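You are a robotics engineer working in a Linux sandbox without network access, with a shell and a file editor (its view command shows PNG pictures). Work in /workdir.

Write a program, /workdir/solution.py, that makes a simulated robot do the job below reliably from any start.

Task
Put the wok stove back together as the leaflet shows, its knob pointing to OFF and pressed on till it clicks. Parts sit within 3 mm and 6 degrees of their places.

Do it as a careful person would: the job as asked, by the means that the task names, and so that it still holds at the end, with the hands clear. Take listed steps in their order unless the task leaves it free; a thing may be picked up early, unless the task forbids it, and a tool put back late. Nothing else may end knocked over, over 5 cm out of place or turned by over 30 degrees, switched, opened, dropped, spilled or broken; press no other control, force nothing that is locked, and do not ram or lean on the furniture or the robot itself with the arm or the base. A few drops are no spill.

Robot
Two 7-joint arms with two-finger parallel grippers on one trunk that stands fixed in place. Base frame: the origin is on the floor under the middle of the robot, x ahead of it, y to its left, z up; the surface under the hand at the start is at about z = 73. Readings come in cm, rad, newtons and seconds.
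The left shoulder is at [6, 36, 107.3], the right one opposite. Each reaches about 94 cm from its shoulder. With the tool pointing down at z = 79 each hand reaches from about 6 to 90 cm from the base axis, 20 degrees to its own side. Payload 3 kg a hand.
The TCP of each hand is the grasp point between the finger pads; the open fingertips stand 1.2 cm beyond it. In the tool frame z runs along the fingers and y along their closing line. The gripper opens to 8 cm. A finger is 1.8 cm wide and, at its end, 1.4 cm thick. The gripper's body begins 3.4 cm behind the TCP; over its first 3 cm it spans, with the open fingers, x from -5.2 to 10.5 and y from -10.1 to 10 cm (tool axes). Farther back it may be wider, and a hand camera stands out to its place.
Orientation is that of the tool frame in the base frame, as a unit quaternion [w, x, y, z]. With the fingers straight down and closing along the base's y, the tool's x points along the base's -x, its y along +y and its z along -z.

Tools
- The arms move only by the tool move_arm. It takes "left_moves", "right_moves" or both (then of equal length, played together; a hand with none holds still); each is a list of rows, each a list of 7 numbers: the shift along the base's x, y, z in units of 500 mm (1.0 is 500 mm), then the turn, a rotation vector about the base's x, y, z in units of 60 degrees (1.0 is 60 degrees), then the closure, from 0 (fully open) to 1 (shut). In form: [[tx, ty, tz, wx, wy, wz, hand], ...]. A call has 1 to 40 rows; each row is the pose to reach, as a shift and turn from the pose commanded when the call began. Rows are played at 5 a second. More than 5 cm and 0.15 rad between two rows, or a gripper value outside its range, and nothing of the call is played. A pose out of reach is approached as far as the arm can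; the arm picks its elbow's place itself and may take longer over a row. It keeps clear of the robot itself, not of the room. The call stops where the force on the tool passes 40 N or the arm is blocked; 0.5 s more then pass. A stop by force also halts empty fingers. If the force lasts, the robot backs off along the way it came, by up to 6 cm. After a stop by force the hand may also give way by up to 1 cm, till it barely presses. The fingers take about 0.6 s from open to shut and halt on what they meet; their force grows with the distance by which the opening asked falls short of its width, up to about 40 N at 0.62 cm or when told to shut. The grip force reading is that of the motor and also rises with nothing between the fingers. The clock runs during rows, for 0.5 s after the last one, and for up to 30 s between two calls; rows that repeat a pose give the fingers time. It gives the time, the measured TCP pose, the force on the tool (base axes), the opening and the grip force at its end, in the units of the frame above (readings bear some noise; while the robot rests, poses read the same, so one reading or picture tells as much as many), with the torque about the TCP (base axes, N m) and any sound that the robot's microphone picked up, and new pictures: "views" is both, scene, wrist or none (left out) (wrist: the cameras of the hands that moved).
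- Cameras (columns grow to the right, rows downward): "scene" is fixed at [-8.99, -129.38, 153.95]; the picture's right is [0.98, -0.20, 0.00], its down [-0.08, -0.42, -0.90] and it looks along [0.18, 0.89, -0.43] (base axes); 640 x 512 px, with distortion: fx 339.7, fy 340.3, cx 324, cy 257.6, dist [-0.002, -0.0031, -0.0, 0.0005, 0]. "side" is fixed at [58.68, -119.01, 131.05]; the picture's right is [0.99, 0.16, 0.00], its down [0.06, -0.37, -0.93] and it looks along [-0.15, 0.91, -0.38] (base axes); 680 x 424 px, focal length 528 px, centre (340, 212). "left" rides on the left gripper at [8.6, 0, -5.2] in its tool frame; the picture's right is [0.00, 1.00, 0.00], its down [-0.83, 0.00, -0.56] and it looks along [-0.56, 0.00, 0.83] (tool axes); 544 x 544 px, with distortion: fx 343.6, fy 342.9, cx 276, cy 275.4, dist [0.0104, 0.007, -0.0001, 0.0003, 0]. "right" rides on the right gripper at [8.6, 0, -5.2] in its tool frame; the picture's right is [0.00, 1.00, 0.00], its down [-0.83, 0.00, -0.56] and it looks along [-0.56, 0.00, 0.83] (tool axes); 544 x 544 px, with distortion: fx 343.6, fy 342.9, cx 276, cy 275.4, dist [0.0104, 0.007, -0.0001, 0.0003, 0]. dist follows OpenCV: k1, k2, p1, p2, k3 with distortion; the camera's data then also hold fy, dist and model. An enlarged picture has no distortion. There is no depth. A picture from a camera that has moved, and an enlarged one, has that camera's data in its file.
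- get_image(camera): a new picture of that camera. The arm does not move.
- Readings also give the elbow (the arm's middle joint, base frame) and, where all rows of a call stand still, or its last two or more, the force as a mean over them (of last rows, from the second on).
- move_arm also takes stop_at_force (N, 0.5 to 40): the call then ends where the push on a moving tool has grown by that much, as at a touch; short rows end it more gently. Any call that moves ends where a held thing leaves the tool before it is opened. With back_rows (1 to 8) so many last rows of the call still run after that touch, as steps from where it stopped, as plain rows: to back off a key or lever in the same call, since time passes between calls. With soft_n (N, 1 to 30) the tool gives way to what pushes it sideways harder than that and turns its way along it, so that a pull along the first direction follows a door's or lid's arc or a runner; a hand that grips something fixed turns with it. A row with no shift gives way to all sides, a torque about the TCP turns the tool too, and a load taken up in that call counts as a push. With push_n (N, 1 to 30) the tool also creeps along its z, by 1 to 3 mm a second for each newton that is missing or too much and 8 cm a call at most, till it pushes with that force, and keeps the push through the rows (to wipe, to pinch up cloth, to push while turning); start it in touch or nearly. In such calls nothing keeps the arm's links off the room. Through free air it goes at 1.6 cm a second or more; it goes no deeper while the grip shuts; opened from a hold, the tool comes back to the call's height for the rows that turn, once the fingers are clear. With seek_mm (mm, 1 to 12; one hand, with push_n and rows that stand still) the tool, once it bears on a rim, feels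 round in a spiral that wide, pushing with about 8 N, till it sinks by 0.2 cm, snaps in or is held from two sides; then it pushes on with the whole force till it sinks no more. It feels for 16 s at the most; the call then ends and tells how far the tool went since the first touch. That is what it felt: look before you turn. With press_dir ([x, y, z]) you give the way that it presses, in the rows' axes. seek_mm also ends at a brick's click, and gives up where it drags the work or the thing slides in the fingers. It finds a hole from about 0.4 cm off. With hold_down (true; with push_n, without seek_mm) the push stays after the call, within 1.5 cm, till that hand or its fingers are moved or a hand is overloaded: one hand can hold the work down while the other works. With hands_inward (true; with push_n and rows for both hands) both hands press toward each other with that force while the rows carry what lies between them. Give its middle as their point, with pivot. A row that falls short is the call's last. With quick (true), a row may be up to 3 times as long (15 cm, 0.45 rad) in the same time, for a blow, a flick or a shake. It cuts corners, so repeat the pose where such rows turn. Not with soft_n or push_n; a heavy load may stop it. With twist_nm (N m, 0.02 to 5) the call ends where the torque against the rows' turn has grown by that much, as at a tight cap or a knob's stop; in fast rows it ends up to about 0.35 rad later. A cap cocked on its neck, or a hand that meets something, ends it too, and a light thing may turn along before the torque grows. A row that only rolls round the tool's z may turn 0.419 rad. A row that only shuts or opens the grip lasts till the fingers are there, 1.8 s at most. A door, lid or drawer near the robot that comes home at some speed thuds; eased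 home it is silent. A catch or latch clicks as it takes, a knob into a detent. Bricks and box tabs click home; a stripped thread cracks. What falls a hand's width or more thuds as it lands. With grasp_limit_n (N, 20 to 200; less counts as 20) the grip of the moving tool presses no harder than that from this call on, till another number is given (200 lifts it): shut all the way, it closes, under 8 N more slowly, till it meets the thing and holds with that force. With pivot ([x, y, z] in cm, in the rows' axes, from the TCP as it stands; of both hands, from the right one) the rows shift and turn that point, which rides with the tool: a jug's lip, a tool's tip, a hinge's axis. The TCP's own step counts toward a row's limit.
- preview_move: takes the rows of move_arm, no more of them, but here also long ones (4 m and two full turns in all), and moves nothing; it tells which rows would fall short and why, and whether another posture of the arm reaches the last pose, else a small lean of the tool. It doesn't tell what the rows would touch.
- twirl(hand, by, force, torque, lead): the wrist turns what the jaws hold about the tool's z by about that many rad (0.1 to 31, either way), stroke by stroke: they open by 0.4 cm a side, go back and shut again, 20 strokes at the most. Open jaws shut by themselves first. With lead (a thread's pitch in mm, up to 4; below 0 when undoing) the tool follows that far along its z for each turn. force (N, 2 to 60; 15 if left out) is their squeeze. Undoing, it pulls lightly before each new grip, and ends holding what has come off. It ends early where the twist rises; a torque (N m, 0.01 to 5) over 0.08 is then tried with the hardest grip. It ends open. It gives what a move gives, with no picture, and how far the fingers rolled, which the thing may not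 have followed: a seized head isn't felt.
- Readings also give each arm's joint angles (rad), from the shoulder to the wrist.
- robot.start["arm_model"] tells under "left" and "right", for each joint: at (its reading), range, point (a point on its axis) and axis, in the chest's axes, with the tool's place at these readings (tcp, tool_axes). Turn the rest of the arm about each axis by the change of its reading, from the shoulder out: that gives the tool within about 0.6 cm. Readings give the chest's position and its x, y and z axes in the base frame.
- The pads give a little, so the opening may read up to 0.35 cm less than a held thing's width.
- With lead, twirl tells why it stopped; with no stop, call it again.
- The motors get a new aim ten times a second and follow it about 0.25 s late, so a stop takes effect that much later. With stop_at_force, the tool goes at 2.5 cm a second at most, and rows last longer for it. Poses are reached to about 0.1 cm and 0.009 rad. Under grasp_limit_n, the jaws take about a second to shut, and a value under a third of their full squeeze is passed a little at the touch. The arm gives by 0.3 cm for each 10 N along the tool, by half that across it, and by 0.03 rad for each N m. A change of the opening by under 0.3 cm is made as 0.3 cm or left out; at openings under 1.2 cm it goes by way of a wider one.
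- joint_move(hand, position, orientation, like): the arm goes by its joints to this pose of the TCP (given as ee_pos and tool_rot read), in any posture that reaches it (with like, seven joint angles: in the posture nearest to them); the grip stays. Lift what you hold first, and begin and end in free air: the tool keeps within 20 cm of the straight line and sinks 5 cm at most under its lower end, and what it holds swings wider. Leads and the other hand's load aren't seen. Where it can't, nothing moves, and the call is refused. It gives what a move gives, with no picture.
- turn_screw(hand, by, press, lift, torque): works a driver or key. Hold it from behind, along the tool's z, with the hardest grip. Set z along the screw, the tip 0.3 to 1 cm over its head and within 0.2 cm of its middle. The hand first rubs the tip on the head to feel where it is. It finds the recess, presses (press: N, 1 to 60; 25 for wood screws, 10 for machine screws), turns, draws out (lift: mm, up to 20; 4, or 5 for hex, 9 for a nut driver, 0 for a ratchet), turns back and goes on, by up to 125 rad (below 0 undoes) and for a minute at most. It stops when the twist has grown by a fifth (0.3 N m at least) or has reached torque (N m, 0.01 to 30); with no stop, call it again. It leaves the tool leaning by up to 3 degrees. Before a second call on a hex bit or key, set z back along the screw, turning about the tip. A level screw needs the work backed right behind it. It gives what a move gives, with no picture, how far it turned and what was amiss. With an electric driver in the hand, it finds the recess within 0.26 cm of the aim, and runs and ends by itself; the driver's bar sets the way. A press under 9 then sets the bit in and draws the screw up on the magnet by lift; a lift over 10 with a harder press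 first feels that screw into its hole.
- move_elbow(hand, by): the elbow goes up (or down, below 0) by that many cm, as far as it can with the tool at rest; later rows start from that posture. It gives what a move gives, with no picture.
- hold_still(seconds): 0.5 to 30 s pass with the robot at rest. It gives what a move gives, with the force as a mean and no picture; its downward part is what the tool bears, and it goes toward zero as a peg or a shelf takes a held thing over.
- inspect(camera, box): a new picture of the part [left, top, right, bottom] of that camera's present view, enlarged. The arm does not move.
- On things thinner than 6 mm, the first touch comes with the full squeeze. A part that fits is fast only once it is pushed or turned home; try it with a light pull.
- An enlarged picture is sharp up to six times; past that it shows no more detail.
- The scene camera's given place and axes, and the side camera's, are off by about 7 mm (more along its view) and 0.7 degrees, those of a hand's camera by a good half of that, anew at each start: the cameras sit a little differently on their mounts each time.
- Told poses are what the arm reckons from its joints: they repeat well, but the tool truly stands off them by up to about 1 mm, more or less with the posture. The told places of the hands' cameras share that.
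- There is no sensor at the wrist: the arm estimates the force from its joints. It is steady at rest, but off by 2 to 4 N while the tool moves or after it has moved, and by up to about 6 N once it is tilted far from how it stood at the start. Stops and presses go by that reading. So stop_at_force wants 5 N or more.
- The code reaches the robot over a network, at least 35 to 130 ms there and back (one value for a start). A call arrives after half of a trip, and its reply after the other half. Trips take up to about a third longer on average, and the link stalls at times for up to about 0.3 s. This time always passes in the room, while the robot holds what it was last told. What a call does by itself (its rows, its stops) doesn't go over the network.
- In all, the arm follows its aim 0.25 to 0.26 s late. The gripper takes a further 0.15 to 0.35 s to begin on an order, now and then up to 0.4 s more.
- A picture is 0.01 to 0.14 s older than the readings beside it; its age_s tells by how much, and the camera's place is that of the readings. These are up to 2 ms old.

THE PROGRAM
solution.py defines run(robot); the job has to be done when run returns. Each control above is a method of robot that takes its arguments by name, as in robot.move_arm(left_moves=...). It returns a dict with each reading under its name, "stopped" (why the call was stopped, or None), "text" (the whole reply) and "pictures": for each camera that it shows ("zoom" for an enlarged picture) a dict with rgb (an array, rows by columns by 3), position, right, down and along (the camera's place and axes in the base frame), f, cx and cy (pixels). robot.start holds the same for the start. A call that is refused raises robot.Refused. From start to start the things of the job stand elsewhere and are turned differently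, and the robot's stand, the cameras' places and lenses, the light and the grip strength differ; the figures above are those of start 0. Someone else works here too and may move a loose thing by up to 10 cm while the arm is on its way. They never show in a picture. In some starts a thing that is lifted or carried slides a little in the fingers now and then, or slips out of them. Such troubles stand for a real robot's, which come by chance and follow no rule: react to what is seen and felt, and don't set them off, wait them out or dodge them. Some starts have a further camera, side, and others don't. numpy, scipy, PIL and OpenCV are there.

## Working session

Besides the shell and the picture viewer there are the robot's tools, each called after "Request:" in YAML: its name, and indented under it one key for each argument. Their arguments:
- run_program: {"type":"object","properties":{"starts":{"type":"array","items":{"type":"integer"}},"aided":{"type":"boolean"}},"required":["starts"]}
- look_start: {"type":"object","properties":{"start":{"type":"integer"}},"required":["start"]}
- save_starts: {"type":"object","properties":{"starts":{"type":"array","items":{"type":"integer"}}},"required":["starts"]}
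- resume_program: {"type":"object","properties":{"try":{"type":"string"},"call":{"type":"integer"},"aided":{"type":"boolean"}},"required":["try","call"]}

Start 0 reads:
clock: 0.0
left_ee_pos: [50.25, 18.45, 110.29]
left_tool_rot: [0.0, 0.0, 1.0, 0.0]
left_force: [0.0, 0.0, 0.0]
left_moment: [0.0, 0.0, 0.0]
left_opening: 7.99
left_grip_force: 0.0
left_joint angles: [0.248, -0.239, 0.122, 2.25, 0.031, 1.129, 0.353]
left_elbow: [6.21, 34.9, 139.88]
right_ee_pos: [64.33, -26.95, 103.68]
right_tool_rot: [0.001, 0.0, 1.0, 0.001]
right_force: [0.0, 0.0, 0.0]
right_moment: [0.0, 0.0, 0.0]
right_opening: 7.99
right_grip_force: 0.0
right_joint angles: [0.094, 0.157, 0.061, 1.96, -0.01, 1.025, 0.161]
right_elbow: [19.0, -34.32, 137.19]
chest position: [-0.01, 0.0, 107.31]
chest axes: [[1.0, 0.0004, 0.0], [-0.0004, 1.0, 0.0], [0.0, 0.0, 1.0]]
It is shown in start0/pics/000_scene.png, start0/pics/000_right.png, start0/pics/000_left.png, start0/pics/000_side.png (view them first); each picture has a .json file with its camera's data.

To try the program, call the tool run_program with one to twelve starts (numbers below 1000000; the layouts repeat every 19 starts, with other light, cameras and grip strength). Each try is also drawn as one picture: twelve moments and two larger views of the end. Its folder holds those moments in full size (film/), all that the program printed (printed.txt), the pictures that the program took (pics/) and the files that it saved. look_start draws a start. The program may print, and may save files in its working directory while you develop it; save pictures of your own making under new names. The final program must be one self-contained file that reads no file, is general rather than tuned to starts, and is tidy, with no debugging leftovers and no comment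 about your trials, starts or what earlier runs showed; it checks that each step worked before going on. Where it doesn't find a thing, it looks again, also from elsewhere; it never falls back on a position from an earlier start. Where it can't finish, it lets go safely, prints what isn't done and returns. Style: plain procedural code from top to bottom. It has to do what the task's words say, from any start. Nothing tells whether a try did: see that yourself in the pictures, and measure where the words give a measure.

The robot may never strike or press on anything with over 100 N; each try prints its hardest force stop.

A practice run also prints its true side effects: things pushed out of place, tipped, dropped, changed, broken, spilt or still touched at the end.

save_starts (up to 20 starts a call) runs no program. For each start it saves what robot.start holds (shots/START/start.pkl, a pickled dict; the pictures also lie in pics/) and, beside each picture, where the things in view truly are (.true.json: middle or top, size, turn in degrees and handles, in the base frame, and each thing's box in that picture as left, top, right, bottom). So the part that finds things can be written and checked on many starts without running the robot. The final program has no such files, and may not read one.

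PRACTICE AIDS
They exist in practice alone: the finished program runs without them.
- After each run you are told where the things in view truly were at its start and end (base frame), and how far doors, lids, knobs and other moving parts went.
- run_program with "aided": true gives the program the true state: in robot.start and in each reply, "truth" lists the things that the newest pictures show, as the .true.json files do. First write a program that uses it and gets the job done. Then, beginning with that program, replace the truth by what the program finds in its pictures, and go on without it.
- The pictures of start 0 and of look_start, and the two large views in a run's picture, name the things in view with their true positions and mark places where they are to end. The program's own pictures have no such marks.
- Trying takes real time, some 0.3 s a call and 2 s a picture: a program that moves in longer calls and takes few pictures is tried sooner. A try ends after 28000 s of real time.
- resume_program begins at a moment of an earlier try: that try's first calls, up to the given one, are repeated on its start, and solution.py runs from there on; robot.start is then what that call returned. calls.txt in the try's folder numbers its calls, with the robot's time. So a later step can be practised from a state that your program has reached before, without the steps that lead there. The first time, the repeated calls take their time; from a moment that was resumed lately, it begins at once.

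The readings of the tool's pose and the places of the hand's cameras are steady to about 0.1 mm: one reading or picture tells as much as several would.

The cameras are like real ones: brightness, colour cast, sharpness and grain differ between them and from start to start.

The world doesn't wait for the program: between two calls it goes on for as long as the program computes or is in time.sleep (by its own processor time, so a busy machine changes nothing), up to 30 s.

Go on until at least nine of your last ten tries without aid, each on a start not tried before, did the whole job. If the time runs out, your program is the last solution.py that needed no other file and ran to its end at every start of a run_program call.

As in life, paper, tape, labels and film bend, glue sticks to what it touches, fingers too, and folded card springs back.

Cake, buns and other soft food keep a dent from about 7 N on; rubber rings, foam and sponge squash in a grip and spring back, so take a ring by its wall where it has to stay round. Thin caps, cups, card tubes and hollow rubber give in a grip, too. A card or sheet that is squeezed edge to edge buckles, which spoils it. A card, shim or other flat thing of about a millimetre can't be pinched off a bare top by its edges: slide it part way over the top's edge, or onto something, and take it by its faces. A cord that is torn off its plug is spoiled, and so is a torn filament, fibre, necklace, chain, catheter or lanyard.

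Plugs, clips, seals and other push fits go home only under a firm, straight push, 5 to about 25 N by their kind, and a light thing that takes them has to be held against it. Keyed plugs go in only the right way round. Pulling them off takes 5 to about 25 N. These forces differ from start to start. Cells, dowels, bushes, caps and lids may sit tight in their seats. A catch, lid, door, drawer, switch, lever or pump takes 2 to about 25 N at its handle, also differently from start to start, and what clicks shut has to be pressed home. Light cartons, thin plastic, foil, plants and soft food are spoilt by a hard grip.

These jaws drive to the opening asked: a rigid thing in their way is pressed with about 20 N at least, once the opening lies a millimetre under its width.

```bash
cd /workdir; ls -laR . | head -50; cat start0/pics/*.json; nproc; python3 -c "import cv2,scipy,numpy;print(cv2.__version__,scipy.__version__,numpy.__version__)"
```

```text
.:
total 16
drwxr-xr-x  4 agent agent 4096 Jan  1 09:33 .
drwxr-xr-x 22 root  root  4096 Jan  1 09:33 ..
drwxr-xr-x  2 agent agent 4096 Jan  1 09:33 pics
drwxr-xr-x  3 agent agent 4096 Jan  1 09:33 start0

./pics:
total 8
drwxr-xr-x 2 agent agent 4096 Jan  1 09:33 .
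drwxr-xr-x 4 agent agent 4096 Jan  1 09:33 ..

./start0:
total 12
drwxr-xr-x 3 agent agent 4096 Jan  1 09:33 .
drwxr-xr-x 4 agent agent 4096 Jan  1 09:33 ..
drwxr-xr-x 2 agent agent 4096 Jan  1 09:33 pics

./start0/pics:
total 1576
drwxr-xr-x 2 agent agent   4096 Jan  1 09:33 .
drwxr-xr-x 3 agent agent   4096 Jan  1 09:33 ..
-rw-r--r-- 1 agent agent    270 Jan  1  1970 000_left.json
-rw-r--r-- 1 agent agent 340122 Jan  1  1970 000_left.png
-rw-r--r-- 1 agent agent    269 Jan  1  1970 000_right.json
-rw-r--r-- 1 agent agent 354420 Jan  1  1970 000_right.png
-rw-r--r-- 1 agent agent    273 Jan  1  1970 000_scene.json
-rw-r--r-- 1 agent agent 447992 Jan  1  1970 000_scene.png
-rw-r--r-- 1 agent agent    197 Jan  1  1970 000_side.json
-rw-r--r-- 1 agent agent 438127 Jan  1  1970 000_side.png
{"position": [41.57, 18.35, 115.52], "right": [-0.0008, 1.0, -0.0004], "down": [0.8266, 0.0009, 0.5628], "along": [0.5628, 0.0001, -0.8266], "f": 343.6, "cx": 276.0, "cy": 275.4, "fy": 342.9, "dist": [0.0104, 0.007, -0.0001, 0.0003, 0], "model": "radial", "age_s": 0.03}{"position": [55.66, -26.96, 108.76], "right": [-0.001, 1.0, 0.0005], "down": [0.8261, 0.0006, 0.5636], "along": [0.5636, 0.001, -0.8261], "f": 343.6, "cx": 276.0, "cy": 275.4, "fy": 342.9, "dist": [0.0104, 0.007, -0.0001, 0.0003, 0], "model": "radial", "age_s": 0.041}{"position": [-8.99, -129.38, 153.95], "right": [0.9807, -0.1953, 0.0], "down": [-0.0832, -0.418, -0.9046], "along": [0.1767, 0.8872, -0.4262], "f": 339.7, "cx": 324.0, "cy": 257.6, "fy": 340.3, "dist": [-0.002, -0.0031, -0.0, 0.0005, 0], "model": "radial", "age_s": 0.079}{"position": [58.68, -119.01, 131.05], "right": [0.9863, 0.1649, 0.0], "down": [0.0621, -0.3716, -0.9263], "along": [-0.1528, 0.9136, -0.3767], "f": 527.8, "cx": 340.0, "cy": 212.0, "age_s":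 0.121}2
4.12.0 1.16.1 2.3.5
```

View /workdir/start0/pics/000_scene.png

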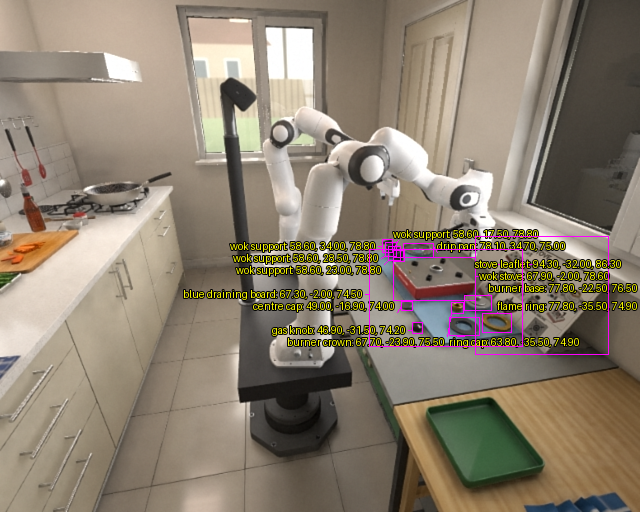

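View /workdir/start0/pics/000_right.png

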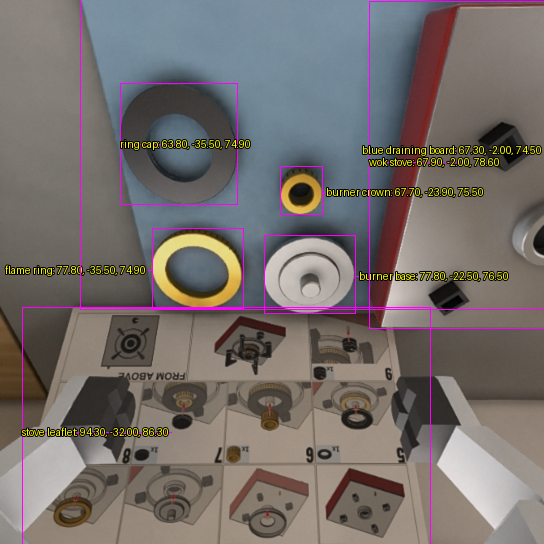

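View /workdir/start0/pics/000_left.png

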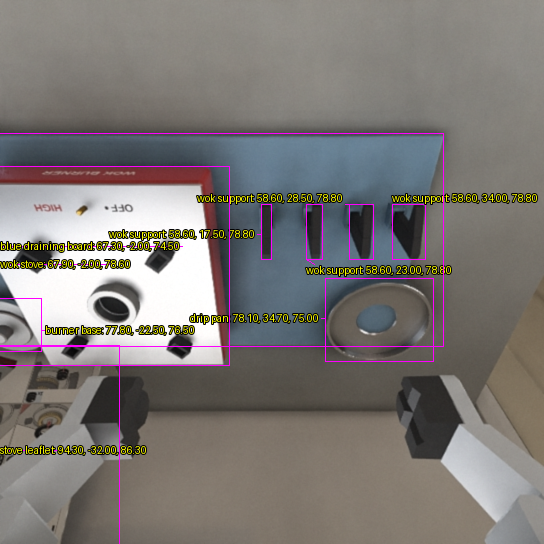

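View /workdir/start0/pics/000_side.png

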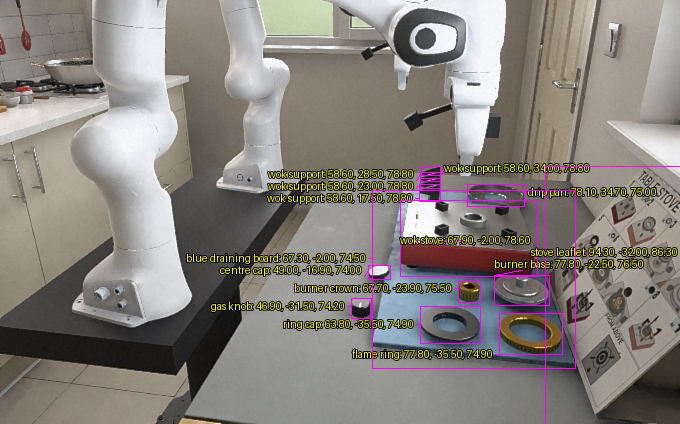

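Request:
save_starts:
  starts: [0,1,2,3,4,5,6,7,8,9,10,11,12,13,14,15,16,17,18]

```text
shots/0: start.pkl, pics/000_scene.true.json, pics/000_right.true.json, pics/000_left.true.json, pics/000_side.true.json
shots/1: start.pkl, pics/000_scene.true.json, pics/000_right.true.json, pics/000_left.true.json, pics/000_side.true.json
shots/2: start.pkl, pics/000_scene.true.json, pics/000_right.true.json, pics/000_left.true.json, pics/000_side.true.json
shots/3: start.pkl, pics/000_scene.true.json, pics/000_right.true.json, pics/000_left.true.json, pics/000_side.true.json
shots/4: start.pkl, pics/000_scene.true.json, pics/000_right.true.json, pics/000_left.true.json, pics/000_side.true.json
shots/5: start.pkl, pics/000_scene.true.json, pics/000_right.true.json, pics/000_left.true.json, pics/000_side.true.json
shots/6: start.pkl, pics/000_scene.true.json, pics/000_right.true.json, pics/000_left.true.json, pics/000_side.true.json
shots/7: start.pkl, pics/000_scene.true.json, pics/000_right.true.json, pics/000_left.true.json, pics/000_side.true.json
shots/8: start.pkl, pics/000_scene.true.json, pics/000_right.true.json, pics/000_left.true.json, pics/000_side.true.json
shots/9: start.pkl, pics/000_scene.true.json, pics/000_right.true.json, pics/000_left.true.json, pics/000_side.true.json
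shots/10: start.pkl, pics/000_scene.true.json, pics/000_right.true.json, pics/000_left.true.json, pics/000_side.true.json
shots/11: start.pkl, pics/000_scene.true.json, pics/000_right.true.json, pics/000_left.true.json, pics/000_side.true.json
shots/12: start.pkl, pics/000_scene.true.json, pics/000_right.true.json, pics/000_left.true.json, pics/000_side.true.json
shots/13: start.pkl, pics/000_scene.true.json, pics/000_right.true.json, pics/000_left.true.json, pics/000_side.true.json
shots/14: start.pkl, pics/000_scene.true.json, pics/000_right.true.json, pics/000_left.true.json, pics/000_side.true.json
shots/15: start.pkl, pics/000_scene.true.json, pics/000_right.true.json, pics/000_left.true.json, pics/000_side.true.json
shots/16: start.pkl, pics/000_scene.true.json, pics/000_right.true.json, pics/000_left.true.json, pics/000_side.true.json
shots/17: start.pkl, pics/000_scene.true.json, pics/000_right.true.json, pics/000_left.true.json, pics/000_side.true.json
shots/18: start.pkl, pics/000_scene.true.json, pics/000_right.true.json, pics/000_left.true.json, pics/000_side.true.json
```

```bash
cd /workdir; ls shots/0/pics; python3 -c "
import json,pickle
for c in ['scene','right']:
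    print(json.dumps(json.load(open('shots/0/pics/000_%s.true.json'%c))))
s=pickle.load(open('shots/0/start.pkl','rb'))
for k,v in s.items():
    if k=='pictures':
        for c,p in v.items(): print(c,{a:(b if a!='rgb' else b.shape) for a,b in p.items()})
    else: print(k,repr(v))
"
```

```text
000_left.json
000_left.png
000_left.true.json
000_right.json
000_right.png
000_right.true.json
000_scene.json
000_scene.png
000_scene.true.json
000_side.json
000_side.png
000_side.true.json
{"time_s": 0.0, "things": [{"name": "drip pan", "centre": [78.1, 34.7, 75.0], "size": [16.4, 16.4, 1.7], "yaw": -81.0, "tilt": 0, "foot_top_z": [74.2, 75.9], "box": [403, 243, 433, 257]}, {"name": "burner base", "centre": [77.8, -22.5, 76.5], "size": [10.4, 10.4, 4.7], "yaw": -90.0, "tilt": 0, "foot_top_z": [74.2, 78.9], "box": [464, 295, 491, 310]}, {"name": "flame ring", "centre": [77.8, -35.5, 74.9], "size": [10.4, 10.4, 1.4], "yaw": -90.0, "tilt": 0, "foot_top_z": [74.2, 75.6], "box": [482, 313, 511, 332]}, {"name": "ring cap", "centre": [63.8, -35.5, 74.9], "size": [10.8, 10.8, 1.4], "yaw": -90.0, "tilt": 0, "foot_top_z": [74.2, 75.6], "box": [449, 317, 479, 335]}, {"name": "burner crown", "centre": [67.7, -23.9, 75.5], "size": [4.1, 4.1, 2.6], "yaw": -13.0, "tilt": 0, "foot_top_z": [74.2, 76.8], "box": [451, 302, 463, 313]}, {"name": "centre cap", "centre": [49.0, -16.9, 74.0], "size": [4.7, 4.7, 1.6], "yaw": 98.0, "tilt": 13, "foot_top_z": [72.6, 75.4], "box": [401, 301, 412, 310]}, {"name": "wok support", "centre": [58.6, 34.0, 78.8], "size": [5.6, 1.0, 9.2], "yaw": 0.0, "tilt": 0, "foot_top_z": [74.2, 83.4], "box": [382, 239, 392, 252]}, {"name": "wok support", "centre": [58.6, 28.5, 78.8], "size": [5.6, 1.0, 9.2], "yaw": 0.0, "tilt": 0, "foot_top_z": [74.2, 83.4], "box": [385, 242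, 396, 256]}, {"name": "wok support", "centre": [58.6, 23.0, 78.8], "size": [5.6, 1.0, 9.2], "yaw": 0.0, "tilt": 0, "foot_top_z": [74.2, 83.4], "box": [388, 246, 400, 260]}, {"name": "wok support", "centre": [58.6, 17.5, 78.8], "size": [5.6, 1.0, 9.2], "yaw": 0.0, "tilt": 0, "foot_top_z": [74.2, 83.4], "box": [393, 250, 404, 261]}, {"name": "gas knob", "centre": [46.9, -31.5, 74.2], "size": [3.8, 3.8, 2.4], "yaw": 93.0, "tilt": 0, "foot_top_z": [73.0, 75.4], "box": [412, 322, 422, 333]}, {"name": "wok stove", "centre": [67.9, -2.0, 78.6], "size": [26.0, 29.2, 8.8], "yaw": -90.0, "tilt": 0, "foot_top_z": [74.2, 83.0], "box": [393, 257, 475, 300]}, {"name": "stove leaflet", "centre": [94.3, -32.0, 86.3], "size": [42.0, 19.3, 26.5], "yaw": -90.0, "tilt": 0, "foot_top_z": [73.0, 99.5], "box": [475, 236, 608, 354]}, {"name": "blue draining board", "centre": [67.3, -2.0, 74.5], "size": [80.0, 34.0, 3.0], "yaw": -90.0, "tilt": 0, "foot_top_z": [73.0, 76.0], "box": [369, 249, 522, 346]}]}
{"time_s": 0.0, "things": [{"name": "drip pan", "centre": [78.1, 34.7, 75.0], "size": [16.4, 16.4, 1.7], "yaw": -81.0, "tilt": 0, "foot_top_z": [74.2, 75.9]}, {"name": "burner base", "centre": [77.8, -22.5, 76.5], "size": [10.4, 10.4, 4.7], "yaw": -90.0, "tilt": 0, "foot_top_z": [74.2, 78.9], "box": [264, 235, 355, 313]}, {"name": "flame ring", "centre": [77.8, -35.5, 74.9], "size": [10.4, 10.4, 1.4], "yaw": -90.0, "tilt": 0, "foot_top_z": [74.2, 75.6], "box": [152, 228, 243, 308]}, {"name": "ring cap", "centre": [63.8, -35.5, 74.9], "size": [10.8, 10.8, 1.4], "yaw": -90.0, "tilt": 0, "foot_top_z": [74.2, 75.6], "box": [120, 83, 237, 204]}, {"name": "burner crown", "centre": [67.7, -23.9, 75.5], "size": [4.1, 4.1, 2.6], "yaw": -13.0, "tilt": 0, "foot_top_z": [74.2, 76.8], "box": [280, 166, 322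, 214]}, {"name": "centre cap", "centre": [49.0, -16.9, 74.0], "size": [4.7, 4.7, 1.6], "yaw": 98.0, "tilt": 13, "foot_top_z": [72.6, 75.4]}, {"name": "wok support", "centre": [58.6, 34.0, 78.8], "size": [5.6, 1.0, 9.2], "yaw": 0.0, "tilt": 0, "foot_top_z": [74.2, 83.4]}, {"name": "wok support", "centre": [58.6, 28.5, 78.8], "size": [5.6, 1.0, 9.2], "yaw": 0.0, "tilt": 0, "foot_top_z": [74.2, 83.4]}, {"name": "wok support", "centre": [58.6, 23.0, 78.8], "size": [5.6, 1.0, 9.2], "yaw": 0.0, "tilt": 0, "foot_top_z": [74.2, 83.4]}, {"name": "wok support", "centre": [58.6, 17.5, 78.8], "size": [5.6, 1.0, 9.2], "yaw": 0.0, "tilt": 0, "foot_top_z": [74.2, 83.4]}, {"name": "gas knob", "centre": [46.9, -31.5, 74.2], "size": [3.8, 3.8, 2.4], "yaw": 93.0, "tilt": 0, "foot_top_z": [73.0, 75.4]}, {"name": "wok stove", "centre": [67.9, -2.0, 78.6], "size": [26.0, 29.2, 8.8], "yaw": -90.0, "tilt": 0, "foot_top_z": [74.2, 83.0], "box": [369, 1, 558, 328]}, {"name": "stove leaflet", "centre": [94.3, -32.0, 86.3], "size": [42.0, 19.3, 26.5], "yaw": -90.0, "tilt": 0, "foot_top_z": [73.0, 99.5], "box": [22, 307, 430, 556]}, {"name": "blue draining board", "centre": [67.3, -2.0, 74.5], "size": [80.0, 34.0, 3.0], "yaw": -90.0, "tilt": 0, "foot_top_z": [73.0, 76.0], "box": [80, -6, 558, 309]}]}
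stopped None
text 'clock: 0.0\nleft_ee_pos: [50.25, 18.45, 110.29]\nleft_tool_rot: [0.0, 0.0, 1.0, 0.0]\nleft_force: [0.0, 0.0, 0.0]\nleft_moment: [0.0, 0.0, 0.0]\nleft_opening: 7.99\nleft_grip_force: 0.0\nleft_joint angles: [0.248, -0.239, 0.122, 2.25, 0.031, 1.129, 0.353]\nleft_elbow: [6.21, 34.9, 139.88]\nright_ee_pos: [64.33, -26.95, 103.68]\nright_tool_rot: [0.001, 0.0, 1.0, 0.001]\nright_force: [0.0, 0.0, 0.0]\nright_moment: [0.0, 0.0, 0.0]\nright_opening: 7.99\nright_grip_force: 0.0\nright_joint angles: [0.094, 0.157, 0.061, 1.96, -0.01, 1.025, 0.161]\nright_elbow: [19.0, -34.32, 137.19]\nchest position: [-0.01, 0.0, 107.31]\nchest axes: [[1.0, 0.0004, 0.0], [-0.0004, 1.0, 0.0], [0.0, 0.0, 1.0]]'
clock 0.0
left_ee_pos [50.25, 18.45, 110.29]
left_tool_rot [0.0, 0.0, 1.0, 0.0]
left_force [0.0, 0.0, 0.0]
left_moment [0.0, 0.0, 0.0]
left_opening 7.99
left_grip_force 0.0
left_joint angles [0.248, -0.239, 0.122, 2.25, 0.031, 1.129, 0.353]
left_elbow [6.21, 34.9, 139.88]
right_ee_pos [64.33, -26.95, 103.68]
right_tool_rot [0.001, 0.0, 1.0, 0.001]
right_force [0.0, 0.0, 0.0]
right_moment [0.0, 0.0, 0.0]
right_opening 7.99
right_grip_force 0.0
right_joint angles [0.094, 0.157, 0.061, 1.96, -0.01, 1.025, 0.161]
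right_elbow [19.0, -34.32, 137.19]
chest position [-0.01, 0.0, 107.31]
chest axes [[1.0, 0.0004, 0.0], [-0.0004, 1.0, 0.0], [0.0, 0.0, 1.0]]
scene {'position': array([  -8.99, -129.38,  153.95]), 'right': array([ 0.9807, -0.1953,  0.    ]), 'down': array([-0.0832, -0.418 , -0.9046]), 'along': array([ 0.1767,  0.8872, -0.4262]), 'f': 339.7, 'cx': 324.0, 'cy': 257.6, 'fy': 340.3, 'dist': array([-0.002 , -0.0031, -0.    ,  0.0005,  0.    ]), 'model': 'radial', 'age_s': 0.079, 'rgb': (512, 640, 3)}
right {'position': array([ 55.66, -26.96, 108.76]), 'right': array([-1.e-03,  1.e+00,  5.e-04]), 'down': array([8.261e-01, 6.000e-04, 5.636e-01]), 'along': array([ 0.5636,  0.001 , -0.8261]), 'f': 343.6, 'cx': 276.0, 'cy': 275.4, 'fy': 342.9, 'dist': array([ 0.0104,  0.007 , -0.0001,  0.0003,  0.    ]), 'model': 'radial', 'age_s': 0.041, 'rgb': (544, 544, 3)}
left {'position': array([ 41.57,  18.35, 115.52]), 'right': array([-8.e-04,  1.e+00, -4.e-04]), 'down': array([0.8266, 0.0009, 0.5628]), 'along': array([ 5.628e-01,  1.000e-04, -8.266e-01]), 'f': 343.6, 'cx': 276.0, 'cy': 275.4, 'fy': 342.9, 'dist': array([ 0.0104,  0.007 , -0.0001,  0.0003,  0.    ]), 'model': 'radial', 'age_s': 0.03, 'rgb': (544, 544, 3)}
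side {'position': array([  58.68, -119.01,  131.05]), 'right': array([0.9863, 0.1649, 0.    ]), 'down': array([ 0.0621, -0.3716, -0.9263]), 'along': array([-0.1528,  0.9136, -0.3767]), 'f': 527.8, 'cx': 340.0, 'cy': 212.0, 'age_s': 0.121, 'rgb': (424, 680, 3)}
arm_model {'left': {'at': [0.24784, -0.23963, 0.12182, 2.25025, 0.03159, 1.12923, 0.35308], 'range': [[-2.86234, 2.86234], [-1.72788, 1.72788], [-2.86234, 2.86234], [0.10472, 3.03687], [-2.86234, 2.86234], [-0.57596, 3.12414], [-3.64774, 2.07694]], 'point': [[6.0, 36.0, 0.0], [6.0, 36.0, 0.0], [-1.27, 37.84, 30.7], [6.2, 34.92, 32.64], [41.99, 21.46, 23.69], [41.99, 21.46, 23.69], [50.25, 18.42, 12.99]], 'axis': [[0.0, 0.0, -1.0], [0.2454, 0.9694, 0.0], [0.23, -0.0582, -0.9714], [0.358, 0.9333, 0.0288], [-0.8485, 0.3123, 0.4272], [0.3455, 0.9384, 0.0003], [-0.0002, -0.0002, 1.0]], 'slides': [False, False, False, False, False, False, False], 'tcp': [50.26, 18.42, 2.99], 'tool_axes': [[-1.0, -0.0002, -0.0002], [-0.0002, 1.0, 0.0002], [0.0002, 0.0002, -1.0]]}, 'right': {'at': [0.0946, 0.15691, 0.06109, 1.95913, -0.01012, 1.02451, 0.1597], 'range': [[-2.86234, 2.86234], [-1.72788, 1.72788], [-2.86234, 2.86234], [0.10472, 3.03687], [-2.86234, 2.86234], [-0.57596, 3.12414], [-3.64774, 2.07694]], 'point': [[6.0, -36.0, 0.0], [6.0, -36.0, 0.0], [10.91, -35.53, 31.21], [18.96, -34.26, 29.93], [55.62, -28.41, 17.08], [55.62, -28.41, 17.08], [64.32, -27.0, 6.39]], 'axis': [[0.0, 0.0, 1.0], [-0.0944, 0.9955, 0.0], [0.1555, 0.0148, 0.9877], [-0.1543, 0.988, 0.0095], [0.8442, 0.1369, -0.5183], [-0.1595, 0.9872, 0.0009], [0.0012, 0.0011, -1.0]], 'slides': [False, False, False, False, False, False, False], 'tcp': [64.33, -26.99, -3.61], 'tool_axes': [[-1.0, -0.0004, -0.0012], [-0.0004, 1.0, 0.0011], [0.0012, 0.0011, -1.0]]}}
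```

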